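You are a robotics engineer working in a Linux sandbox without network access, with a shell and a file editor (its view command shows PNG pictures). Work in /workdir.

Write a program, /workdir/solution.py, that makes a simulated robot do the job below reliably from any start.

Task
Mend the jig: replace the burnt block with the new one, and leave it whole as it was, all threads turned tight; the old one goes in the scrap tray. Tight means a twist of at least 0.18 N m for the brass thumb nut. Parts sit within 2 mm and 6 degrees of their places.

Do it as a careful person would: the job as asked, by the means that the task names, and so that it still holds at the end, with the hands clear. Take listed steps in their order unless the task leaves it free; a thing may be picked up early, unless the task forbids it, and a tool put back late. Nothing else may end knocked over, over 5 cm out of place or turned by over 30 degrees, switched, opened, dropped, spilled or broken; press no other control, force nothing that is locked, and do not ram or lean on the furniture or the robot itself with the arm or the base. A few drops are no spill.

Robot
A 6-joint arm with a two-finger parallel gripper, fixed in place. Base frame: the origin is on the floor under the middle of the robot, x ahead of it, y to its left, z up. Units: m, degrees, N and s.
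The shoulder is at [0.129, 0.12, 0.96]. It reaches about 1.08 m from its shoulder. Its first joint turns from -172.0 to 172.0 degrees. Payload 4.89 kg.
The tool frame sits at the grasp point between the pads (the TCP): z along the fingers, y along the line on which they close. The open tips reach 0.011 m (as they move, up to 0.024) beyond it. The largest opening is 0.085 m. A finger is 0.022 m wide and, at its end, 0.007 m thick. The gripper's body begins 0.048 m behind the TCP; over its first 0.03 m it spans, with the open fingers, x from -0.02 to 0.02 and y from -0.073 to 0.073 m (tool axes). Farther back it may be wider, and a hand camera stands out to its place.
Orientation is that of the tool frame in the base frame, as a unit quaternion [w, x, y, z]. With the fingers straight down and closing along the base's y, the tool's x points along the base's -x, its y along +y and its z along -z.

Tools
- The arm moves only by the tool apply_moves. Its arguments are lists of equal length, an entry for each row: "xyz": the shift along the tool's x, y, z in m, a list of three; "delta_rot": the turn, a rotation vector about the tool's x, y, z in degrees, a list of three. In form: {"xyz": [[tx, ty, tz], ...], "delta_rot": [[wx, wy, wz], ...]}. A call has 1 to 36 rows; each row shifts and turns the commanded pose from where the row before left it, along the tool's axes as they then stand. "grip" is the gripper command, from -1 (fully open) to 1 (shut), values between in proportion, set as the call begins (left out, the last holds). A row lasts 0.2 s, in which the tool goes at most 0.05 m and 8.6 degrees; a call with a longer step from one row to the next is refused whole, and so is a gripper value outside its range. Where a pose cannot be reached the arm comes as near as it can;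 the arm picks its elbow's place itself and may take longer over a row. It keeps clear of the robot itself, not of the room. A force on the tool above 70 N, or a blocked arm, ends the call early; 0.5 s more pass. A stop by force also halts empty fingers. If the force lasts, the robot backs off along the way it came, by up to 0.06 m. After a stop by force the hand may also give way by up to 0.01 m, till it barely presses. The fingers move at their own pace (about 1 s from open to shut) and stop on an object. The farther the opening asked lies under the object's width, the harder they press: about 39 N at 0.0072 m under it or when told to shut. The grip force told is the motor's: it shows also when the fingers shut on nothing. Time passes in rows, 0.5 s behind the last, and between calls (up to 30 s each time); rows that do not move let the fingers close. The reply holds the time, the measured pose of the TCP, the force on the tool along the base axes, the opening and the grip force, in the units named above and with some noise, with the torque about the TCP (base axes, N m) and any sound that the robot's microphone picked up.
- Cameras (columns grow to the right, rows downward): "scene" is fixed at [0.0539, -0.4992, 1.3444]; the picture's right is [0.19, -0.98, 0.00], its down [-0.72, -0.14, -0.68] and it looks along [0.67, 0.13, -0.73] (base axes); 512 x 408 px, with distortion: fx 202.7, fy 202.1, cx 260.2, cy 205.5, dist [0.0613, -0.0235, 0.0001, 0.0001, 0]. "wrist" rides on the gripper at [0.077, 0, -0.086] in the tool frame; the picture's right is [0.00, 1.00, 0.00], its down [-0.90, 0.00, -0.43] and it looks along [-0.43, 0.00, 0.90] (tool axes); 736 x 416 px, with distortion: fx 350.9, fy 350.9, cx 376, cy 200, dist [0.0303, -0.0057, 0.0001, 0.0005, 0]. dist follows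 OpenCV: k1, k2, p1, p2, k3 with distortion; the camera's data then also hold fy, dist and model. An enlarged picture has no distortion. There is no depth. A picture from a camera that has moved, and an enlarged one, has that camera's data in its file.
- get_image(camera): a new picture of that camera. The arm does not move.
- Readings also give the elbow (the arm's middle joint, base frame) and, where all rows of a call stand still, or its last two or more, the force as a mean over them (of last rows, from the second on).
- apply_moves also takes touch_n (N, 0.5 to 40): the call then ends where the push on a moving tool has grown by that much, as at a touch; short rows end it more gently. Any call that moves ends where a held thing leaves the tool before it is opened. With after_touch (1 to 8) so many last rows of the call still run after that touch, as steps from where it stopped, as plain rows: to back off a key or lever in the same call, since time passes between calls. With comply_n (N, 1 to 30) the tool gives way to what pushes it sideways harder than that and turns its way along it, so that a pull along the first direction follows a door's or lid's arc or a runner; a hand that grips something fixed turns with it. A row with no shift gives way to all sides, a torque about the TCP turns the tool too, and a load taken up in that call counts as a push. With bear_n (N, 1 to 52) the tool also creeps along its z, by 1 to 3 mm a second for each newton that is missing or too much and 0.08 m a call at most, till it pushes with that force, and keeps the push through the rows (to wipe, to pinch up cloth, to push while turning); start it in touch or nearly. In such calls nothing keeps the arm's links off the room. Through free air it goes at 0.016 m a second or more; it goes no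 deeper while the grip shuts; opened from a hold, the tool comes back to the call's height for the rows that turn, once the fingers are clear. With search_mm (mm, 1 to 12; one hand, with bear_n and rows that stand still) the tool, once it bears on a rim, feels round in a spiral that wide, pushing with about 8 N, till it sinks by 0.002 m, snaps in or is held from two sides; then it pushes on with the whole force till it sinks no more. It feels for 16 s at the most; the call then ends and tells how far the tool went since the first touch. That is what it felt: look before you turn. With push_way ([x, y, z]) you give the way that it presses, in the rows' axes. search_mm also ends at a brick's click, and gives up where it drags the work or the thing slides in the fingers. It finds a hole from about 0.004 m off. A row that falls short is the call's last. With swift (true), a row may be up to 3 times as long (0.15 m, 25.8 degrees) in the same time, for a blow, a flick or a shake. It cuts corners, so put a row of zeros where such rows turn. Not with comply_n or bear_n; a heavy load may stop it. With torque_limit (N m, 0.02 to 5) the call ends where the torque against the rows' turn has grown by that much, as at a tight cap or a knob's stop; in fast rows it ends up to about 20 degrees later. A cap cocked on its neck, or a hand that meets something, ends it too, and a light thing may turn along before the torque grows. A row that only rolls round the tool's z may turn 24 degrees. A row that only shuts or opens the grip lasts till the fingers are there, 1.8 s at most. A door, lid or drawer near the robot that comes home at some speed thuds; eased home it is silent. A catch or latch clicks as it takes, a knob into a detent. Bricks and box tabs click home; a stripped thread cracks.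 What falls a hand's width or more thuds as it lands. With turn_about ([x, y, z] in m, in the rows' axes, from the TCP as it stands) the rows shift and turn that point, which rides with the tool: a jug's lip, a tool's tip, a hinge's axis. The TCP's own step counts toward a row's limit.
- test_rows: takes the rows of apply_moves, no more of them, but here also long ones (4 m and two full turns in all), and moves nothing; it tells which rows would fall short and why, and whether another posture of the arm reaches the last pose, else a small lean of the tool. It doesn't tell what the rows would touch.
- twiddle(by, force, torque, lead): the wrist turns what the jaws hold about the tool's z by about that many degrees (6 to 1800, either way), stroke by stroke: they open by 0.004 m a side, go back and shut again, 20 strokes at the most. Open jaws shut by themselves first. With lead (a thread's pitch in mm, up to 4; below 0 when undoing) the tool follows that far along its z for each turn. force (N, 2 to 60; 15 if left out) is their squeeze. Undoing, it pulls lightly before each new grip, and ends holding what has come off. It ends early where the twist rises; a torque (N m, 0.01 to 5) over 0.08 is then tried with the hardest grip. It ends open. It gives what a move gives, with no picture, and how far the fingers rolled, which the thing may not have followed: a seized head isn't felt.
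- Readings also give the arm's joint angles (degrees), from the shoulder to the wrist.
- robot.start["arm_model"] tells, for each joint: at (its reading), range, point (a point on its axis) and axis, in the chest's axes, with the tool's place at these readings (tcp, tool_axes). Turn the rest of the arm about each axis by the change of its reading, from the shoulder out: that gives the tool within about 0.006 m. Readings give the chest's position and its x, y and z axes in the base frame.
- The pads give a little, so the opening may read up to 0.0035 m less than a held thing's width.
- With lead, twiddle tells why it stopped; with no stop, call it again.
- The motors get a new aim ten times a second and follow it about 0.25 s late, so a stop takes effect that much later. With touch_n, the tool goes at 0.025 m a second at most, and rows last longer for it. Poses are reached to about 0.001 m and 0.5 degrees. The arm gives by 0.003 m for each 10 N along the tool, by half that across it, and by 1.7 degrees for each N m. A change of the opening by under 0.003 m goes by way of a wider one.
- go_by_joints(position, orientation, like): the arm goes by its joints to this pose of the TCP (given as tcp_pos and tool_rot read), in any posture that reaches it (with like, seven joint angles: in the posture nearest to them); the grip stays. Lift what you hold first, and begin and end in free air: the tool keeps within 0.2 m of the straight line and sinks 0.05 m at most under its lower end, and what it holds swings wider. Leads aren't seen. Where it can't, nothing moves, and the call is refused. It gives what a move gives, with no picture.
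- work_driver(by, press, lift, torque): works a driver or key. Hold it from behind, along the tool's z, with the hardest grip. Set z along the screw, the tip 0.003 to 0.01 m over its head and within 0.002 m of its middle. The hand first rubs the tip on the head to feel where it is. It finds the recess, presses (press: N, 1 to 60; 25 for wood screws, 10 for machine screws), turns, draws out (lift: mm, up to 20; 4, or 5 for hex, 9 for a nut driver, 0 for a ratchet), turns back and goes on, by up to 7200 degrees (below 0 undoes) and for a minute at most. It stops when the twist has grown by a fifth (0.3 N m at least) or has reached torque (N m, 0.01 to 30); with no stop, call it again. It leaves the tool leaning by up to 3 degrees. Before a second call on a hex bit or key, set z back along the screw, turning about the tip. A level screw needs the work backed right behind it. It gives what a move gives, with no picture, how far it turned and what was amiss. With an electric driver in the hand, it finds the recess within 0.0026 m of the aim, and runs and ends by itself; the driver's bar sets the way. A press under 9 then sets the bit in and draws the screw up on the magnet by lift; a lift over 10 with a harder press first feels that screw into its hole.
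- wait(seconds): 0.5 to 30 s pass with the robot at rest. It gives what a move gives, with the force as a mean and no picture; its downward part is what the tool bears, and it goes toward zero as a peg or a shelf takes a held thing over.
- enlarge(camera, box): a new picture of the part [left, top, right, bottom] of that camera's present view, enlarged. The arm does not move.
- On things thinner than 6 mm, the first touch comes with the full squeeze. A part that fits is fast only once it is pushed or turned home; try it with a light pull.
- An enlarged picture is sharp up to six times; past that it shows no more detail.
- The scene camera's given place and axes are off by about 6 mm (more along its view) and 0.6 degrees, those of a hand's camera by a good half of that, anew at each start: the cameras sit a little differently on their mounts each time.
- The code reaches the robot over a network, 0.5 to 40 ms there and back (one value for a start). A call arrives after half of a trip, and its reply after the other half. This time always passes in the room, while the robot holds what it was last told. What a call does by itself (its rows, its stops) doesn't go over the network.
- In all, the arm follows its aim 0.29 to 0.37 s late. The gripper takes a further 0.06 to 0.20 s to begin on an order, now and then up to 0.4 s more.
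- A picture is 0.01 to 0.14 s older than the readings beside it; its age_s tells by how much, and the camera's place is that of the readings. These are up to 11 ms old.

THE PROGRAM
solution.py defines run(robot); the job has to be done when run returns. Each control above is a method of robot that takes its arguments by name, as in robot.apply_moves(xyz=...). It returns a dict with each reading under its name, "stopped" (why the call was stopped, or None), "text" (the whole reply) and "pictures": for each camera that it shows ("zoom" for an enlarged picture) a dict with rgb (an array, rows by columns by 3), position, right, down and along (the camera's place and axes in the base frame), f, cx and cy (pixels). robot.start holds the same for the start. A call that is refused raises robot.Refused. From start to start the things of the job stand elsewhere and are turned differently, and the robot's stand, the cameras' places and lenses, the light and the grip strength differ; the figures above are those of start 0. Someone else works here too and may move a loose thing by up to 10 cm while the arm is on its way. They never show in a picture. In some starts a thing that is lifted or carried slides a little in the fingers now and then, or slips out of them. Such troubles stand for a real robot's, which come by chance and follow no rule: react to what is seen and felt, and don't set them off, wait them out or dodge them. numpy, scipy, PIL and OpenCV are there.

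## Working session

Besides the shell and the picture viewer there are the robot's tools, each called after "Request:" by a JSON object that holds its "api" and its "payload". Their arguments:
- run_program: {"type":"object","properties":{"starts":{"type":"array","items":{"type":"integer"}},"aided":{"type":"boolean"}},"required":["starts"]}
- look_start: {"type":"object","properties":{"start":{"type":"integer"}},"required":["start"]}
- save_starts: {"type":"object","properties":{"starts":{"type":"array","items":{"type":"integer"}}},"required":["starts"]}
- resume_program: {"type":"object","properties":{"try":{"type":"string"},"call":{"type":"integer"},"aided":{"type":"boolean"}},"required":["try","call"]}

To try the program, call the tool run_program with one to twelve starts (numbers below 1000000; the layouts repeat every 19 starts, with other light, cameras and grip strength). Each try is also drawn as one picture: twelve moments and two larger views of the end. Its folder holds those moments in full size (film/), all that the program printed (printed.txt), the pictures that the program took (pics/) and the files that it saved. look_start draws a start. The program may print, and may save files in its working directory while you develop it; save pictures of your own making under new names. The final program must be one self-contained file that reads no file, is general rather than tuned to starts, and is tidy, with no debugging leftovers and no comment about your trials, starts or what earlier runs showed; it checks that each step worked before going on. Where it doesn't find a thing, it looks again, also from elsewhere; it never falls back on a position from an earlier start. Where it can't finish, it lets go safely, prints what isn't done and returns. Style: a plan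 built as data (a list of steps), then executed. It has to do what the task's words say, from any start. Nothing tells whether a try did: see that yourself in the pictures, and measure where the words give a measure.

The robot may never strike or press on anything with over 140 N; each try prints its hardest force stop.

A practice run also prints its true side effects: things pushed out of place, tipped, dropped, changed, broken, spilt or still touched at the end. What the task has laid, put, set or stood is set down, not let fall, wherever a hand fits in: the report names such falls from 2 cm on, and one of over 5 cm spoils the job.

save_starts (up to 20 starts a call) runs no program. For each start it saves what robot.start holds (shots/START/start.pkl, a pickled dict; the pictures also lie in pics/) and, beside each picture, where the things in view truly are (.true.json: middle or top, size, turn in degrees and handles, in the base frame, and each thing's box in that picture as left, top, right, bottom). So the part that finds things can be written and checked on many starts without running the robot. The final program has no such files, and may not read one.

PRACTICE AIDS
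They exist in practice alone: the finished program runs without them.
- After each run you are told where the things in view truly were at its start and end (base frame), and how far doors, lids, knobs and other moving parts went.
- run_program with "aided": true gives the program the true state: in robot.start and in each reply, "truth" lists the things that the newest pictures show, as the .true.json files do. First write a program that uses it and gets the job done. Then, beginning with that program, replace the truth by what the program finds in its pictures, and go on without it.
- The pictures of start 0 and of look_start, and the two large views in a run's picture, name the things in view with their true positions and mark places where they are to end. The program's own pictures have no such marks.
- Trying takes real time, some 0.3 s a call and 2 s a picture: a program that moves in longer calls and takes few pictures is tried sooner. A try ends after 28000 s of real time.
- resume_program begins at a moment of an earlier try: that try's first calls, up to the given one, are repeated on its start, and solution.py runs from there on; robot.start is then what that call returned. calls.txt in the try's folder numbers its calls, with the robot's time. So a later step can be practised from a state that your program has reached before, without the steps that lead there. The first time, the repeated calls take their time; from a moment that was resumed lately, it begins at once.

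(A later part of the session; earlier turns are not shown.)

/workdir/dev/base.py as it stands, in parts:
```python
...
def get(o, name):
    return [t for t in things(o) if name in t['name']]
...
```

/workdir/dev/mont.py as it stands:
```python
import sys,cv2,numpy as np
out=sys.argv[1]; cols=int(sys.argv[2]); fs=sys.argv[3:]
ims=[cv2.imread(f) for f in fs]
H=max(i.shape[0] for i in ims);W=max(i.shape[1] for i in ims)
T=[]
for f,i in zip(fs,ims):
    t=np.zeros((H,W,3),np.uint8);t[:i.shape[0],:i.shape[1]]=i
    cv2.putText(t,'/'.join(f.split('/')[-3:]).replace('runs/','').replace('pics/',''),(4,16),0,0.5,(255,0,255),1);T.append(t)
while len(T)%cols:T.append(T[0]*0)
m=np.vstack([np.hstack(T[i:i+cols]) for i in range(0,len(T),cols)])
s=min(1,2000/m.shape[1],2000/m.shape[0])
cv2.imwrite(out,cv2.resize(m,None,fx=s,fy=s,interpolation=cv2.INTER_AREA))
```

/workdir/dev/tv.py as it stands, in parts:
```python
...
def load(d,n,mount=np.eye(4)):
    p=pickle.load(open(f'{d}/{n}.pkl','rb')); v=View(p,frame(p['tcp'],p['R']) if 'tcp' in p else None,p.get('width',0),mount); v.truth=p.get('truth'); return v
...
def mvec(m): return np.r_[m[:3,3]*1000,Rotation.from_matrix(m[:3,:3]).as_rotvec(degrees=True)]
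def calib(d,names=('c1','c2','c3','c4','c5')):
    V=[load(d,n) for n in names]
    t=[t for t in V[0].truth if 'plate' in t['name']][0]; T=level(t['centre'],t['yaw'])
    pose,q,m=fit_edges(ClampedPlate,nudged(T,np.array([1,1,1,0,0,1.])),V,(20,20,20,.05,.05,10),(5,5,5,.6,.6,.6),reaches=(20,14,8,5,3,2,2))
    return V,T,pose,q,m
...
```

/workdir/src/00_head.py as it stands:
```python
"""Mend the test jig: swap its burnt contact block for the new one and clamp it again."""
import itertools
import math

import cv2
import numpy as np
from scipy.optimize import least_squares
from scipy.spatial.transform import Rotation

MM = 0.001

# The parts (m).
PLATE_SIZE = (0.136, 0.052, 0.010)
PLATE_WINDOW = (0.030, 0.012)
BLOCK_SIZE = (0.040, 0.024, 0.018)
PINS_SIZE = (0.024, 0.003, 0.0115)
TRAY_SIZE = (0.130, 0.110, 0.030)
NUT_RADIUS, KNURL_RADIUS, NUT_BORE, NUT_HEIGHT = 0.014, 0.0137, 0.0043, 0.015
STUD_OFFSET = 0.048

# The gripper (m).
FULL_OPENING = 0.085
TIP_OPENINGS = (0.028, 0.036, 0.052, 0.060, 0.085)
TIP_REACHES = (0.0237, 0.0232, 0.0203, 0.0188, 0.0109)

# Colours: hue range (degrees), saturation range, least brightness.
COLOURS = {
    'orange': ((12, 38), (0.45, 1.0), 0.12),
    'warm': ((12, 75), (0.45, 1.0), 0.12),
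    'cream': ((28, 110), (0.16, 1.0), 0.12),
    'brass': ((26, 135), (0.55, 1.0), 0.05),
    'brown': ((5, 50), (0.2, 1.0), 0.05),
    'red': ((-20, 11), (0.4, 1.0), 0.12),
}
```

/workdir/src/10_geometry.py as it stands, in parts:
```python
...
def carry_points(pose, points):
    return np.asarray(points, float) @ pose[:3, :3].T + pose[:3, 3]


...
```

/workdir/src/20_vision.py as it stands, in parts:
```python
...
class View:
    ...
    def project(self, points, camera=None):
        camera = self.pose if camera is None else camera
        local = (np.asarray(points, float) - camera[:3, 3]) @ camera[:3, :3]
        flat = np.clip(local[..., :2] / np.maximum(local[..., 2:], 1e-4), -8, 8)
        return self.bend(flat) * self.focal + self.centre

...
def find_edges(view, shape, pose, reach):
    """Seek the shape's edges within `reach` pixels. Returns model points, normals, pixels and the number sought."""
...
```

```bash
cd /workdir; cat src/20_vision.py; cat dev/tv.py; cat dev/base.py
```

```text
# ---------------------------------------------------------------- pictures

class View:
    """A picture with its camera; `mount` corrects the camera's given place."""

    def __init__(self, picture, tool=None, opening=0.0, mount=np.eye(4)):
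        self.rgb = np.asarray(picture['rgb'], np.float32)
        left, _, right = np.linalg.svd(np.array([picture['right'], picture['down'], picture['along']], float).T)
        self.given = frame(picture['position'], left @ right)
        self.pose = self.given @ mount
        self.focal = np.array([picture['f'], picture.get('fy', picture['f'])], float)
        self.centre = np.array([picture['cx'], picture['cy']], float)
        self.lens = np.array(picture.get('dist', np.zeros(5)), float)
        self.size = np.array(self.rgb.shape[1::-1])
        self.tool, self.opening = tool, opening
        self.smooth = cv2.GaussianBlur(self.rgb, (0, 0), 0.8)
        self.hue, self.saturation, self.value = cv2.split(cv2.cvtColor(self.smooth / 255, cv2.COLOR_RGB2HSV))

    @property
    def eye(self):
        return self.pose[:3, 3]

    def bend(self, flat):
        k1, k2, p1, p2, k3 = self.lens
        x, y = flat[..., 0], flat[..., 1]
        r2 = np.minimum(x * x + y * y, 3.0)
        scale = 1 + r2 * (k1 + r2 * (k2 + r2 * k3))
        return np.stack([x * scale + 2 * p1 * x * y + p2 * (r2 + 2 * x * x),
                         y * scale + p1 * (r2 + 2 * y * y) + 2 * p2 * x * y], -1)

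    def project(self, points, camera=None):
        camera = self.pose if camera is None else camera
        local = (np.asarray(points, float) - camera[:3, 3]) @ camera[:3, :3]
        flat = np.clip(local[..., :2] / np.maximum(local[..., 2:], 1e-4), -8, 8)
        return self.bend(flat) * self.focal + self.centre

    def on_level(self, pixels, z):
        """Where the pixels' rays meet the height z."""
        bent = (np.asarray(pixels, float) - self.centre) / self.focal
        flat = bent.copy()
        for _ in range(6):
            flat += bent - self.bend(flat)
        rays = np.concatenate([flat, np.ones_like(flat[..., :1])], -1) @ self.pose[:3, :3].T
        return self.eye + rays * (z - self.eye[2]) / np.minimum(rays[..., 2:], -1e-3)

    @staticmethod
    def sample(image, pixels):
        pixels = np.asarray(pixels, np.float32)
        return cv2.remap(image.astype(np.float32), pixels[..., 0], pixels[..., 1], cv2.INTER_LINEAR)

    def clear(self, margin=0.003):
        """The pixels that neither the fingers nor the picture's border cover."""
        mask = np.zeros(self.rgb.shape[:2], np.uint8)
        mask[3:-3, 3:-3] = 1
        if self.tool is not None:
            inner, tip = self.opening / 2 - margin, tip_reach(self.opening) + margin
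            spans = (((-0.012, 0.012), (inner, inner + 0.018), (-0.03, tip)),
                     ((-0.016, 0.016), (inner, inner + 0.03), (-0.04, tip - 0.033)),
                     ((-0.021, 0.021), (inner, 0.08), (-0.06, tip - 0.052)),
                     ((-0.021, 0.021), (0, 0.08), (-0.07, -0.046)))
            for span, side in itertools.product(spans, (-1, 1)):
                corners = np.array(list(itertools.product(*span))) * (1, side, 1)
                pixels = self.project(carry_points(self.tool, corners))
                cv2.fillConvexPoly(mask, cv2.convexHull(np.round(pixels).astype(np.int32)), 0)
        return mask > 0

    def painted(self, colour):
        (first, last), (palest, richest), darkest = COLOURS[colour]
        return (((self.hue - first) % 360 < last - first) & (self.saturation > palest) &
                (self.saturation <= richest) & (self.value > darkest))

    def patches(self, mask, smallest=12):
        """The mask's connected patches, largest first, each as its pixels."""
        count, labels, stats, _ = cv2.connectedComponentsWithStats(mask.astype(np.uint8))
        order = sorted(range(1, count), key=lambda k: -stats[k, cv2.CC_STAT_AREA])
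        return [np.argwhere(labels == k)[:, ::-1] for k in order[:25] if stats[k, cv2.CC_STAT_AREA] >= smallest]


OUTLINE_WAYS = circle(1.0, 0.0, count=32)[0][:, :2]


def fit_outline(shape, pose, sightings, leeway):
    """Fit the shape's outline to patches, given as (view, pixels). Returns the pose and the misfit in mm.

    `leeway` is how far the pose may be off along and about its own axes (mm, degrees).
    Where a patch runs into the fingers or the border, the shape may reach beyond it."""
    leeway, bounds = np.array(leeway, float), []
    for view, pixels in sightings:
        spread = pixels @ OUTLINE_WAYS.T
        outermost = pixels[spread.argmax(0)]
        free = cv2.erode(view.clear().astype(np.uint8), np.ones((5, 5), np.uint8))
        scale = np.linalg.norm(pose[:3, 3] - view.eye) / view.focal[0] / MM
        bounds.append((view, spread.max(0), free[outermost[:, 1], outermost[:, 0]] == 0, scale))

    def misfits(change):
        corners, parts = carry_points(nudged(pose, change * leeway), shape.corners), []
        for view, extent, cut, scale in bounds:
            beyond = ((view.project(corners) @ OUTLINE_WAYS.T).max(0) - extent) * scale
            parts.append(np.where(cut & (beyond > 0), 0.02 * beyond, beyond))
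        return np.concatenate(parts)

    best = least_squares(lambda change: np.r_[misfits(change), change], np.zeros(6), loss='soft_l1', max_nfev=40).x
    return nudged(pose, best * leeway), float(np.mean(np.abs(misfits(best))))


def find_edges(view, shape, pose, reach):
    """Seek the shape's edges within `reach` pixels. Returns model points, normals, pixels and the number sought."""
    rows = shape.edges(carry_points(np.linalg.inv(pose), view.eye))
    points = rows[:, :3]
    pixels, ahead, inside = (view.project(carry_points(pose, points + step))
                             for step in (0, 1e-4 * rows[:, 3:6], 1e-4 * rows[:, 6:]))
    along = (ahead - pixels) / (np.linalg.norm(ahead - pixels, axis=1, keepdims=True) + 1e-12)
    normal = along[:, ::-1] * (1, -1)
    normal *= np.where(np.sum(normal * (inside - pixels), axis=1, keepdims=True) > 0, -1, 1)
    steps = np.arange(-reach - 1, reach + 1.1, 0.5)
    track = pixels[:, None] + steps[:, None] * normal[:, None]
    profile = sum(view.sample(view.smooth, track + side * along[:, None]) for side in (-1, 0, 1)) / 3
    slope = np.linalg.norm(profile[:, 2:] - profile[:, :-2], axis=2)
    track, steps = track[:, 1:-1], steps[1:-1]
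    own = view.sample(view.painted(shape.colour), track - 2.5 * normal[:, None])
    peak = np.zeros_like(slope, bool)
    peak[:, 1:-1] = (slope[:, 1:-1] >= slope[:, :-2]) & (slope[:, 1:-1] > slope[:, 2:])
    score = np.sqrt(slope) * peak * (own > 0.5) * np.exp(-0.5 * (steps / reach) ** 2)
    index, best = np.arange(len(points)), np.clip(score.argmax(1), 1, len(steps) - 2)
    before, at, after = (slope[index, best + k] for k in (-1, 0, 1))
    offset = steps[best] + 0.25 * np.clip((after - before) / np.maximum(2 * at - before - after, 1e-6), -1, 1)
    visible = view.sample(view.clear(0.001), pixels[None])[0] > 0.99
    found = visible & (score[index, best] > 0) & (at > 4)
    return points[found], normal[found], (pixels + offset[:, None] * normal)[found], int(visible.sum())


def fit_edges(shape, pose, views, leeway, mount_leeway=None, reaches=(6, 4, 2.5, 2)):
    """Fit the shape's edges in the views; with `mount_leeway`, the camera's mount as well.

    Returns the pose, the share of the visible edges that agree with it, and the mount."""
    mount = np.linalg.inv(views[0].given) @ views[0].pose
    leeway = np.array(list(leeway) + list(mount_leeway or ()), float)
    change = np.zeros(len(leeway))

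    def unpack(values):
        values = values * leeway
        return nudged(pose, values[:6]), nudged(mount, values[6:]) if mount_leeway else mount

    def misfits(values):
        trial, trial_mount = unpack(values)
        return np.concatenate([
            np.sum((view.project(carry_points(trial, points), view.given @ trial_mount) - pixels) * normal, axis=1)
            for view, (points, normal, pixels, _) in zip(views, edges)])

    for reach in reaches:
        fitted, fitted_mount = unpack(change)
        for view in views:
            view.pose = view.given @ fitted_mount
        edges = [find_edges(view, shape, fitted, reach) for view in views]
        softness = reach / 4
        for _ in range(3):
            weight = 1 / np.sqrt(1 + (misfits(change) / softness) ** 2) * 0.6
            change = least_squares(lambda values: np.r_[misfits(values) * weight, values], change, max_nfev=4).x
    fitted, fitted_mount = unpack(change)
    return fitted, float(np.sum(np.abs(misfits(change)) < 1.2) / max(20, sum(e[3] for e in edges))), fitted_mount


import pickle,glob,time,sys
exec(''.join(open(f).read() for f in ['src/00_head.py','src/10_geometry.py','src/20_vision.py']))
np.set_printoptions(precision=2,suppress=True,linewidth=200)
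def load(d,n,mount=np.eye(4)):
    p=pickle.load(open(f'{d}/{n}.pkl','rb')); v=View(p,frame(p['tcp'],p['R']) if 'tcp' in p else None,p.get('width',0),mount); v.truth=p.get('truth'); return v
def draw(v,shape,pose,s=2):
    im=v.rgb[:,:,::-1].astype(np.uint8).copy(); m=~v.clear(); im[m]=(im[m]*0.7+(60,0,60)).astype(np.uint8)
    im=cv2.resize(im,None,fx=s,fy=s,interpolation=cv2.INTER_CUBIC)
    pts=shape.edges(carry_points(np.linalg.inv(pose),v.eye))[:,:3] if hasattr(shape,'edges') else shape.corners
    for q in v.project(carry_points(pose,pts)): cv2.circle(im,tuple(((q+.5)*s-.5).round().astype(int).tolist()),1,(255,0,0),-1)
    return im
def mvec(m): return np.r_[m[:3,3]*1000,Rotation.from_matrix(m[:3,:3]).as_rotvec(degrees=True)]
def calib(d,names=('c1','c2','c3','c4','c5')):
    V=[load(d,n) for n in names]
    t=[t for t in V[0].truth if 'plate' in t['name']][0]; T=level(t['centre'],t['yaw'])
    pose,q,m=fit_edges(ClampedPlate,nudged(T,np.array([1,1,1,0,0,1.])),V,(20,20,20,.05,.05,10),(5,5,5,.6,.6,.6),reaches=(20,14,8,5,3,2,2))
    return V,T,pose,q,m
if __name__=='__main__':
  for d in sorted(glob.glob('runs/009*')):
    t0=time.process_time(); V,T,pose,q,m=calib(d)
    print(d[14:].ljust(2),'err',mvec(np.linalg.inv(T)@pose),'q %.2f'%q,'mount',mvec(m),'%.1fs'%(time.process_time()-t0))
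    if d.endswith('t10'): cv2.imwrite('/tmp/a.png',np.vstack([np.hstack([draw(v,ClampedPlate,pose)[:,250:1250] for v in V[i:i+2]]) for i in (0,2)]))
import numpy as np, cv2, pickle
from scipy.spatial.transform import Rotation as Rot

def quat_to_R(q):
    return Rot.from_quat([q[1], q[2], q[3], q[0]]).as_matrix()

def down(yaw, pitch=0.0):
    """Fingers down, tool x along heading yaw (deg); pitch about tool y."""
    c, s = np.cos(np.radians(yaw)), np.sin(np.radians(yaw))
    R = np.array([[c, s, 0], [s, -c, 0], [0, 0, -1.0]])
    return R @ Rot.from_euler('y', pitch, degrees=True).as_matrix()

class Arm:
    def __init__(s, robot):
        s.r = robot; s.take(robot.start); s.sync()
    def take(s, o):
        s.o = o
        if 'tcp_pos' in o:
            s.p = np.array(o['tcp_pos']); s.R = quat_to_R(o['tool_rot'])
        return o
    def sync(s):
        s.cp = s.p.copy(); s.cR = s.R.copy()
    def rows(s, p, R, step=0.04, ang=8.0):
        rv = Rot.from_matrix(s.cR.T @ R).as_rotvec()
        n = max(1, int(np.ceil(max(np.linalg.norm(p - s.cp) / step, np.degrees(np.linalg.norm(rv)) / ang))))
        X = []; W = []; Rk = s.cR
        for k in range(n):
            X.append((Rk.T @ (p - s.cp) / n).tolist()); W.append(np.degrees(rv / n).tolist())
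            Rk = Rk @ Rot.from_rotvec(rv / n).as_matrix()
        return X, W
    def move(s, p=None, R=None, step=0.04, still=0, **kw):
        p = s.cp if p is None else np.array(p, float); R = s.cR if R is None else R
        X, W = s.rows(p, R, step)
        X += [[0, 0, 0]] * still; W += [[0, 0, 0]] * still
        for i in range(0, len(X), 36):
            o = s.take(s.r.apply_moves(xyz=X[i:i+36], delta_rot=W[i:i+36], **kw))
            if o['stopped']:
                print('STOP', o['stopped']); s.sync(); return o
        s.cp = p.copy(); s.cR = R.copy()
        return o
    def grip(s, g):
        return s.take(s.r.apply_moves(xyz=[[0,0,0]], delta_rot=[[0,0,0]], grip=g))
def save(name, pic):
    cv2.imwrite(name + '.png', pic['rgb'][:, :, ::-1]); pickle.dump(pic, open(name + '.pkl', 'wb'))
def things(o):
    tr = o['truth']
    return tr['things'] if isinstance(tr, dict) else tr
def get(o, name):
    return [t for t in things(o) if name in t['name']]
def G(w):
    return float(np.clip(1 - 2 * w / 0.085, -1, 1))
def brief(tag, o):
    skip = ('joint angles', 'elbow', 'chest', 'tool_rot')
    print(tag, ' | '.join(l for l in o['text'].split('\n') if not l.startswith(skip)))
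def heading(R):
    return np.degrees(np.arctan2(R[1, 0], R[0, 0]))
def roll(a, deg, dz=0.0, pre=0, post=0, rate=24.0, **kw):
    """heading += deg, rise dz"""
    n = int(np.ceil(abs(deg) / rate))
    X = [[0, 0, 0]] * pre + [[0, 0, -dz / n]] * n + [[0, 0, 0]] * post
    W = [[0, 0, 0]] * pre + [[0, 0, -deg / n]] * n + [[0, 0, 0]] * post
    o = a.take(a.r.apply_moves(xyz=X, delta_rot=W, **kw))
    if o['stopped']:
        print('STOP', o['stopped']); a.sync()
    else:
        a.cp = a.cp - a.cR[:, 2] * dz; a.cR = a.cR @ Rot.from_euler('z', -deg, degrees=True).as_matrix()
    return o
def turn_to(a, h):
    q = a.o['joint angles']; cur = 180 + q[0] - q[6]
    h = (h - (180 + q[0]) + 180) % 360 - 180 + 180 + q[0]
    if abs(h - cur) > 20: roll(a, h - cur)
    a.move(R=down(h))
def short(tag, a):
    o = a.o
    print('%-10s t %.1f p %s err %s h %.1f tilt %.2f F %s T %s w %.4f g %.0f %s' % (tag, o['t'], o['tcp_pos'], np.round((a.p - a.cp) * 1000, 1), heading(a.R), np.degrees(np.arccos(min(1, -a.R[2, 2]))), o.get('mean force', o['contact_force']), o['wrist_torque'], o['width'], o['grasp_force'], {k: v for k, v in o.items() if k in ('sound', 'stopped') and v}), [l for l in o['text'].split('\n') if 'ound' in l or 'heard' in l])
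def settle(a, p, R, n=3, tag=''):
    p = np.array(p, float)
    a.move(p, R); short(tag + ' s0', a)
    for i in range(n):
        e = p - a.p; print('    e', np.round(e * 1000, 2), np.round(Rot.from_matrix(R @ a.R.T).as_rotvec(degrees=True), 2))
        if np.linalg.norm(e[:2]) < 0.00025 and abs(e[2]) < 0.0005: break
        a.move(a.cp + e, (R @ a.R.T) @ a.cR)
    else:
        print('    e', np.round((p - a.p) * 1000, 2))
```

```bash
cd /workdir; cat dev/e7.py; cat dev/e5.py; cat dev/e6.py; nproc; python3 -c "
import json;print(json.dumps(json.load(open('shots/0/pics/000_scene.true.json' if __import__('os').path.exists('shots/0/pics/000_scene.true.json') else __import__('glob').glob('shots/0/**/*.true.json',recursive=True)[0])))[:2500])"
```

```text
def run(robot):
    a = Arm(robot)
    s = robot.start
    pl = get(s, 'plate')[0]; J = np.array(pl['centre']); h = pl['yaw'] % 360
    u = down(h)[:, 0]; v = down(h - 90)[:, 0]; Z = np.array([0, 0, 1.0])
    def pic(n, cam='wrist'):
        p = robot.get_image(camera=cam); d = p['pictures'][cam]; d['tcp'] = a.p.copy(); d['R'] = a.R.copy(); d['truth'] = things(p); d['width'] = a.o['width']; save(n, d); return p
    def go(p, R=None, **kw):
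        o = a.move(p, R, **kw)
        if np.linalg.norm(a.p - a.cp) > 0.004 or o['stopped']: print(o['text'])
    go(J + 0.15 * u + 0.08 * v + 0.2 * Z, down(h - 90)); p = pic('o1')
    go(J + 0.15 * u - 0.08 * v + 0.2 * Z); p = pic('o2'); pic('s1', 'scene')
    print('LEAF', get(p, 'leaflet'), J, h)
    go(J + 0.06 * Z); pic('c1')
    go(J + 0.06 * Z, down(h - 90, -28)); pic('c2')
    go(J + 0.09 * Z, down(h)); pic('c3')
    roll(a, 90); go(J + 0.06 * Z, down(h + 90)); pic('c4'); roll(a, -90)
    go(J + 0.12 * Z)
    p = pic('c5'); print('LEAF', get(p, 'leaflet'))
    T = np.array(get(s, 'tray')[0]['top']); go([T[0], T[1], 0.90]); p = pic('t1'); print('TRAY', get(s, 'tray')[0], get(p, 'tray')[:1])
    b = get(s, 'new')[0]; N = np.array(b['centre']); go([N[0], N[1], 0.88]); p = pic('b1'); print('NEW', b, get(p, 'new'))
    b = (get(p, 'new') or [b])[0]; N = np.array(b['centre'])
    neutral = 180 + np.degrees(np.arctan2(N[1], N[0]))
    hb = (b['yaw'] - neutral + 90) % 180 - 90 + neutral
    turn_to(a, hb); go([N[0], N[1], 0.825], grip=G(0.05)); p = pic('b2'); print('NEW', get(p, 'new'))
    b = (get(p, 'new') or [b])[0]; N = np.array(b['centre'])
    go([N[0], N[1], 0.783]); p = pic('b3'); print('NEW', get(p, 'new'))
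    a.grip(1); short('grip', a)
    def rel(n):
        p = pic(n); b = get(p, 'new')
        short(n, a)
        if b: print('   REL', np.round((np.array(b[0]['centre']) - a.p) @ a.R * 1000, 1), b[0]['yaw'], b[0]['tilt'], b[0]['centre'])
    go([N[0], N[1], 0.86]); rel('b4')
    go([J[0], J[1], 0.86]); turn_to(a, h); rel('b5')
    go([N[0], N[1], 0.86]); rel('b6')
    go([N[0], N[1], 0.795]); a.move([N[0], N[1], 0.778], step=0.002, touch_n=3); a.grip(G(0.045)); go([N[0], N[1], 0.86]); rel('b7')
def run(robot):
    a = Arm(robot)
    J = np.array([0.785, 0.134]); u = np.array([1, 1]) / 2 ** .5
    def pic(n, cam='wrist'):
        p = robot.get_image(camera=cam); save(n, p['pictures'][cam]); return p
    def zoom(n): save(n, robot.enlarge(camera='scene', box=[235, 275, 305, 335])['pictures']['zoom'])
    N = [0.723, 0.224]
    a.move([*N, 0.86], down(130), grip=G(0.05))
    settle(a, [*N, 0.783], down(130)); pic('nb0')
    a.grip(1); short('grip', a)
    a.move([*N, 0.86]); print(get(pic('nb1'), 'new'), a.p)
    a.move([*J, 0.86]); turn_to(a, 225)
    settle(a, [*J, 0.818], down(225)); print(get(pic('nb2'), 'new'), a.p)
    a.move(a.cp - [0, 0, 0.016], step=0.002, touch_n=4); short('down', a); print(get(pic('nb3'), 'new'))
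    a.move(a.cp - [0, 0, 0.006], step=0.001, touch_n=15); short('push', a); print(get(pic('nb3'), 'new'))
    a.move(a.cp + [0, 0, 0.001], still=2); short('pull', a)
    a.move(a.cp - [0, 0, 0.001], still=2); short('back', a)
    a.grip(G(0.045)); a.move([*J, 0.86]); print(get(pic('nb4'), 'new'))
    P = [0.6495, 0.3203]
    a.move([*P, 0.86], grip=G(0.07)); settle(a, [*P, 0.772], down(225)); a.grip(1); short('grip', a)
    a.move([*P, 0.86]); a.move([*J, 0.86]); settle(a, [*J, 0.840], down(225)); print(get(pic('p1'), 'plate'), a.p)
    a.move(a.cp - [0, 0, 0.03], step=0.002, touch_n=4); short('down', a); print(get(pic('p2'), 'plate'))
    a.move(a.cp - [0, 0, 0.006], step=0.001, touch_n=15); short('push', a); print(get(pic('p3'), 'plate'))
    a.grip(G(0.07)); a.move([*J, 0.87]); print(get(pic('p4'), 'plate'))
    P = [0.621, 0.140]; S = J - 0.048 * u
    a.move([*P, 0.87], down(180), grip=G(0.045)); settle(a, [*P, 0.7755], down(180)); a.grip(1); short('grip', a)
    a.move([*P, 0.87]); a.move([*S, 0.87]); turn_to(a, 300); settle(a, [*S, 0.843], down(300)); print(get(pic('q1'), 'nut'), a.p)
    a.move(a.cp - [0, 0, 0.015], step=0.001, touch_n=4); short('down', a); print(get(pic('q2'), 'nut'))
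    a.move(a.cp - [0, 0, 0.001], still=2); short('press', a)
    for i in range(12):
        o = roll(a, -240, -1.25e-3 * 240 / 360, post=2, rate=15, torque_limit=0.15); short('rolled', a)
        if o['stopped']: break
        if i in (0, 1):
            z = a.cp.copy()
            a.move(z + [0, 0, 0.0025], still=2); short('pull', a)
            a.move(z); print(get(pic('q3'), 'nut'))
        roll(a, 240, pre=2, grip=G(0.038)); short('back', a)
        a.grip(G(0.020)); short('grip', a)
    print(get(pic('q4'), 'nut'))
    short('wait', a)
    a.take(robot.wait(seconds=1)); print(a.o['text'])
    for i in range(6):
        roll(a, -2, post=2); short('more', a)
        if abs(a.o['wrist_torque'][2]) > 0.35: break
    a.grip(G(0.038)); short('open', a)
    print(get(pic('q5'), 'nut'))
    a.move([*S, 0.87])
def run(robot):
    a = Arm(robot)
    P = np.array([0.65, -0.45, 0.86]); R = down(180)
    def e(tag): print(tag, 't %.1f' % a.o['t'], 'cmd', np.round((a.cp - P) * 1000, 2), 'err', np.round((a.p - a.cp) * 1000, 1), np.round(Rot.from_matrix(a.R @ a.cR.T).as_rotvec(degrees=True), 2))
    a.move(P, R); e('arrive')
    for i in range(4): a.move(); e('still')
    for i in range(2): a.take(robot.wait(seconds=1)); e('wait')
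    for i in range(8): a.move(a.cp + [0.0002, 0, 0]); e('x+')
    for i in range(8): a.move(a.cp - [0.0002, 0, 0]); e('x-')
    for i in range(8): a.move(a.cp + [0, 0.0002, 0]); e('y+')
    for i in range(8): a.move(a.cp - [0, 0.0002, 0]); e('y-')
    for i in range(8): a.move(a.cp - [0, 0, 0.001]); e('z-')
    for i in range(5):
        a.move(P + [0, 0, 0.01]); e('up')
        a.move(P, step=0.002, touch_n=3); e('   down')
    for i in range(5):
        a.move(P + [0, 0, 0.01]); 
        a.move(P, step=0.0005, touch_n=3); e('   slowdown')
    for i in range(4):
        a.move(P + [0, 0, 0.01]); 
        a.move(P, step=0.002, still=5); e('   down+still')
2
{"time_s": 0.0, "things": [{"name": "orange clamp plate", "centre": [0.65, -0.61, 0.797], "size": [0.136, 0.052, 0.01], "yaw": 180.0, "tilt": 0, "foot_top_z": [0.792, 0.802], "box": [312, 182, 327, 210]}, {"name": "new block", "centre": [0.507, -0.483, 0.765], "size": [0.04, 0.024, 0.03], "yaw": -163.0, "tilt": 0, "foot_top_z": [0.75, 0.779], "box": [278, 220, 286, 231]}, {"name": "brass thumb nut", "centre": [0.698, -0.61, 0.81], "size": [0.028, 0.028, 0.015], "yaw": -180.0, "tilt": 0, "foot_top_z": [0.802, 0.817], "box": [316, 181, 323, 187]}, {"name": "brass thumb nut", "centre": [0.602, -0.61, 0.81], "size": [0.028, 0.028, 0.015], "yaw": -180.0, "tilt": 0, "foot_top_z": [0.802, 0.817], "box": [316, 197, 324, 205]}, {"name": "scrap tray", "top": [0.463, -0.743, 0.754], "size": [0.12, 0.1], "yaw": -177.0}]}
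```

View /workdir/start0/pics/000_scene.png

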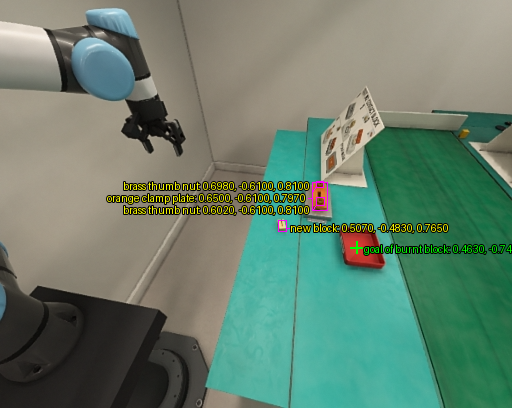

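```bash
cd /workdir; python3 dev/mont.py /tmp/m.png 2 runs/009_start0/o1.png runs/009_start0/c1.png runs/009_start0/c2.png runs/009_start0/c3.png runs/009_start0/b2.png runs/009_start0/b5.png; ls runs/006_start13/*.pkl runs/007_start13/*.pkl | xargs -n1 basename | tr '\n' ' '
```

```text
bare0.pkl bare0z.pkl bare1.pkl block1.pkl block2.pkl block3.pkl block3z.pkl empty0.pkl empty0w.pkl empty0z.pkl empty1.pkl empty1w.pkl empty2.pkl off.pkl park.pkl park2.pkl park3.pkl plate0.pkl plate1.pkl plate2.pkl plate3.pkl plate3z.pkl tray0.pkl tray1.pkl nb0.pkl nb1.pkl nb2.pkl nb3.pkl nb4.pkl p1.pkl p2.pkl p3.pkl p4.pkl q1.pkl q2.pkl q3.pkl q4.pkl q5.pkl 
```

View /tmp/m.png

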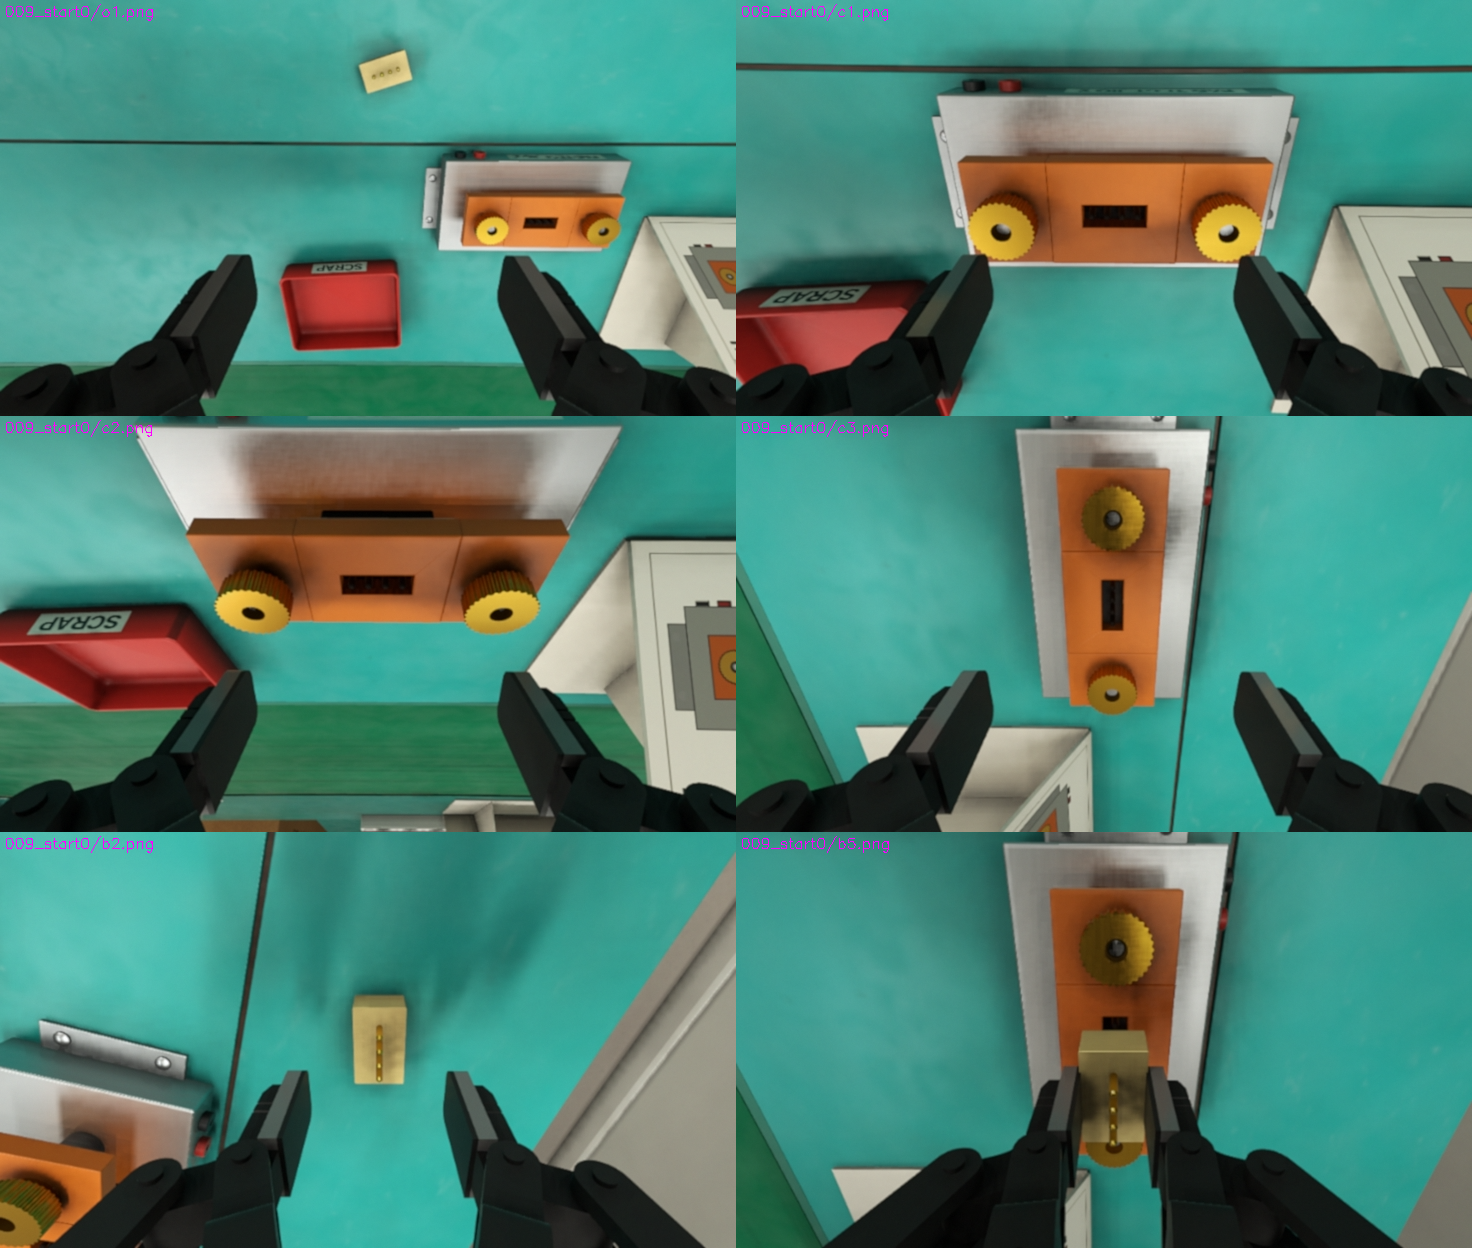

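```bash
cd /workdir; d=runs/006_start13; e=runs/007_start13; python3 dev/mont.py /tmp/m.png 2 $d/bare0.png $d/bare1.png $d/empty0w.png $d/empty1w.png $e/p1.png $e/q1.png $d/park3.png $d/block3.png
```

```text
(no output)
```

View /tmp/m.png

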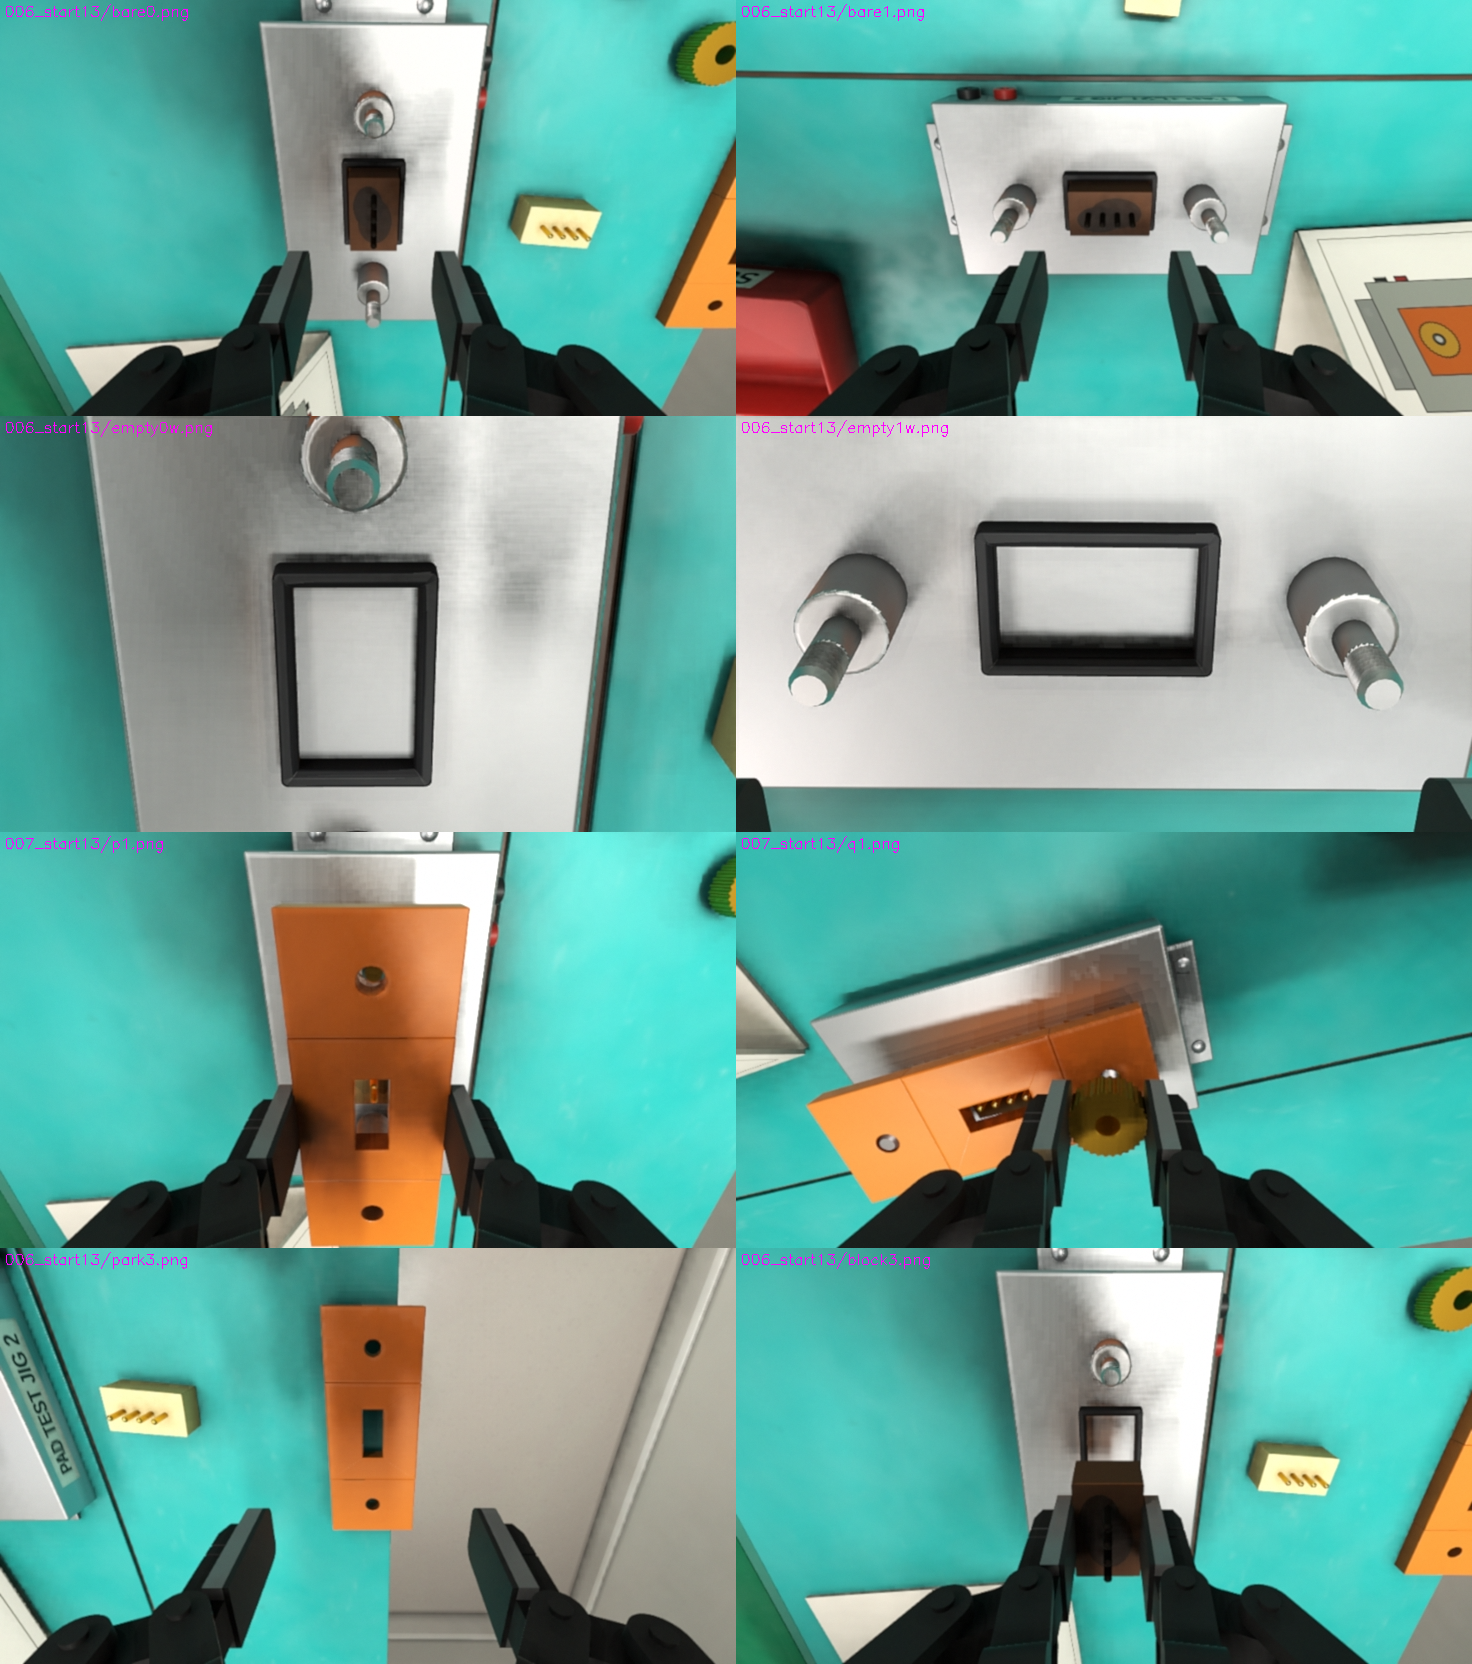

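```bash
cd /workdir; cat > dev/t2.py <<'E'
exec(open('dev/tv.py').read().split("if __name__")[0])
for d in sorted(glob.glob('runs/009*')):
    V,T,pose,q,m=calib(d)
    p=pickle.load(open(d+'/c1.pkl','rb'))
    print(d[14:].ljust(2),'err',mvec(np.linalg.inv(T)@pose),'q %.2f'%q,'mount',mvec(m),'f',p['f'],p.get('fy'),p['cx'],p['cy'],[pickle.load(open(d+f'/c{i}.pkl','rb')).get('age_s') for i in range(1,6)])
    # per view residual rms
    r=[]
    for v in V:
        pts,n,px,_=find_edges(v,ClampedPlate,pose,2); e=np.sum((v.project(carry_points(pose,pts))-px)*n,1); r.append((np.mean(e),np.std(e)))
    print('    ',np.array(r).T.round(2).tolist(), 'cam in tool', mvec(np.linalg.inv(V[0].tool)@V[0].given))
E
python3 dev/t2.py
```

```text
0  err [-0.51 -0.32  0.36 -0.    0.01  0.02] q 0.98 mount [-1.17  1.39 -2.94 -0.09  0.28 -0.14] f 350.9 350.9 376.0 200.0 [0.038, 0.018, 0.049, 0.023, 0.041]
     [[0.06, -0.08, -0.22, 0.03, -0.06], [0.47, 0.56, 0.29, 0.36, 0.25]] cam in tool [ 76.92   0.58 -85.59 -19.94 -20.04  88.4 ]
1  err [-0.3   0.67 -1.92  0.01  0.01 -0.03] q 0.99 mount [ 1.84 -2.21  0.1  -0.15  0.23 -0.26] f 350.9 350.9 376.0 200.0 [0.033, 0.031, 0.023, 0.038, 0.029]
     [[-0.04, -0.02, -0.1, 0.18, -0.16], [0.35, 0.52, 0.23, 0.26, 0.23]] cam in tool [ 76.1    0.07 -85.5  -20.1  -19.99  88.47]
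10 err [-0.75 -0.31  0.29 -0.    0.01 -0.38] q 0.88 mount [ -3.01   3.54 -13.09   0.    -0.06   0.59] f 350.9 350.9 376.0 200.0 [0.094, 0.084, 0.077, 0.089, 0.098]
     [[0.15, -0.1, -0.12, 0.09, -0.23], [0.54, 0.59, 0.27, 0.36, 0.24]] cam in tool [ 75.67   0.53 -82.46 -19.97 -19.88  88.44]
11 err [-0.25 -0.27  1.24 -0.01 -0.    0.48] q 0.96 mount [-0.85  3.01  0.26 -0.19  1.04 -0.05] f 350.9 350.9 376.0 200.0 [0.089, 0.094, 0.081, 0.064, 0.07]
     [[0.13, 0.04, -0.12, -0.04, -0.12], [0.75, 0.57, 0.29, 0.45, 0.19]] cam in tool [ 76.24   0.3  -85.62 -19.8  -19.89  88.41]
14 err [-0.11  0.35  0.49 -0.    0.    0.2 ] q 0.95 mount [ 1.16  4.56 -6.16 -0.06 -0.1   0.06] f 350.9 350.9 376.0 200.0 [0.02, 0.046, 0.026, 0.034, 0.051]
     [[-0.09, 0.02, -0.15, 0.06, -0.09], [0.72, 0.39, 0.37, 0.27, 0.2]] cam in tool [ 76.46   0.   -85.62 -19.99 -19.85  88.27]
15 err [ 0.46 -0.35  0.81 -0.   -0.   -0.07] q 0.95 mount [-0.89 -0.87 -3.41 -0.37  0.15  0.19] f 350.9 350.9 376.0 200.0 [0.033, 0.036, 0.04, 0.041, 0.018]
     [[0.08, -0.09, -0.05, 0.16, -0.12], [0.4, 0.55, 0.38, 0.32, 0.23]] cam in tool [ 77.12  -0.66 -85.69 -19.98 -19.9   88.44]
17 err [ 0.39  0.74  0.09 -0.   -0.   -0.05] q 0.96 mount [ 2.61 -1.05  0.11 -0.12  0.    0.43] f 350.9 350.9 376.0 200.0 [0.028, 0.03, 0.03, 0.049, 0.024]
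     [[-0.08, -0.12, -0.14, 0.17, -0.06], [0.43, 0.52, 0.19, 0.33, 0.26]] cam in tool [ 76.05  -0.31 -85.78 -19.97 -19.97  88.39]
3  err [-0.47 -0.17 -1.4   0.   -0.    0.55] q 0.98 mount [-3.29 -2.05  3.57 -0.18 -0.16 -0.25] f 350.9 350.9 376.0 200.0 [0.133, 0.108, 0.115, 0.134, 0.13]
     [[0.03, 0.04, 0.04, -0.17, -0.16], [0.34, 0.62, 0.31, 0.44, 0.29]] cam in tool [ 76.48   0.38 -85.68 -19.95 -19.9   88.38]
4  err [-0.93  0.04  1.5   0.01  0.01 -0.03] q 0.90 mount [ 3.29 -0.83 -0.51 -0.36  0.23 -0.01] f 350.9 350.9 376.0 200.0 [0.094, 0.081, 0.08, 0.064, 0.094]
     [[0.03, -0.0, -0.16, 0.2, -0.14], [0.5, 0.39, 0.36, 0.5, 0.27]] cam in tool [ 76.62   0.34 -85.49 -19.94 -20.1   88.34]
6  err [-0.82 -0.58 -0.36 -0.    0.01  0.18] q 1.00 mount [-0.12  1.61 -2.29 -0.26 -0.08 -0.29] f 350.9 350.9 376.0 200.0 [0.045, 0.022, 0.038, 0.042, 0.046]
     [[0.12, 0.06, -0.1, 0.01, -0.09], [0.31, 0.41, 0.26, 0.32, 0.19]] cam in tool [ 77.23   0.35 -85.52 -20.02 -19.87  88.37]
7  err [-0.02  0.36 -0.13  0.   -0.    0.52] q 0.98 mount [ 3.97 -2.61 -1.31 -0.48  0.22 -0.19] f 350.9 350.9 376.0 200.0 [0.087, 0.103, 0.079, 0.088, 0.11]
     [[0.09, -0.16, -0.03, 0.15, -0.12], [0.52, 0.5, 0.41, 0.37, 0.21]] cam in tool [ 76.42  -0.46 -85.69 -20.14 -19.92  88.3 ]
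9  err [ 0.33  0.39 -0.12  0.    0.02 -0.57] q 0.98 mount [ 0.07 -1.29 -3.51 -0.09  0.23  0.11] f 350.9 350.9 376.0 200.0 [0.052, 0.023, 0.024, 0.037, 0.039]
     [[-0.0, -0.02, -0.21, 0.05, -0.07], [0.35, 0.49, 0.31, 0.38, 0.29]] cam in tool [ 76.2   -0.56 -85.6  -19.95 -19.98  88.35]
```

```bash
cd /workdir; python3 - <<'E'
import pickle,json,glob,numpy as np
for s in range(19):
    d=pickle.load(open(f'shots/{s}/start.pkl','rb'))
    if s==0: print(d.keys()); print(d['arm_model'])
    t=json.load(open(glob.glob(f'shots/{s}/**/*scene.true.json',recursive=True)[0]))['things']
    g=lambda n:[x for x in t if n in x['name']]
    p=g('plate'); n=g('new'); tr=g('tray')
    am=d['arm_model']; j0=(am['joints'] if isinstance(am,dict) and 'joints' in am else am)[0]
    print(s,np.round(d['tcp_pos'],2),d['joint angles'][0],d['chest position'],j0['point'],'P',p and (p[0]['centre'][:2],p[0]['yaw']),'N',n and (n[0]['centre'][:2],n[0]['yaw']),'T',tr and tr[0]['top'][:2], np.round(d['pictures']['scene']['position'],2))
E
```

```text
dict_keys(['stopped', 'text', 't', 'tcp_pos', 'tool_rot', 'contact_force', 'wrist_torque', 'width', 'grasp_force', 'joint angles', 'elbow', 'chest position', 'chest axes', 'pictures', 'arm_model'])
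{'at': [-29.79, -1.3, 0.0, 110.35, 109.05, 90.01, -29.79], 'range': [[-170.0, 170.0], [-95.0, 112.0], [0.0, 0.0], [2.0, 164.0], [-66.0, 273.0], [-170.0, 170.0], [-175.0, 175.0]], 'point': [[0.06, 0.0, 0.0], [0.1286, 0.1198, 0.0], [0.1286, 0.1198, 0.0], [0.0551, 0.0109, 0.4249], [0.3767, -0.1732, 0.297], [0.4398, -0.063, 0.297], [0.5266, -0.1127, 0.197]], 'axis': [[0.0, 0.0, 1.0], [0.4968, 0.8678, 0.0], [0.0, 0.0, 0.0], [0.4968, 0.8678, 0.0], [-0.4968, -0.8678, 0.0], [-0.8679, 0.4968, -0.0001], [0.0, -0.0002, -1.0]], 'slides': [False, False, False, False, False, False, False], 'tcp': [0.5266, -0.1127, 0.0549], 'tool_axes': [[-1.0, 0.0, 0.0], [0.0, 1.0, -0.0002], [0.0, -0.0002, -1.0]]}Traceback (most recent call last):
  File "<stdin>", line 8, in <module>
KeyError: 0
```

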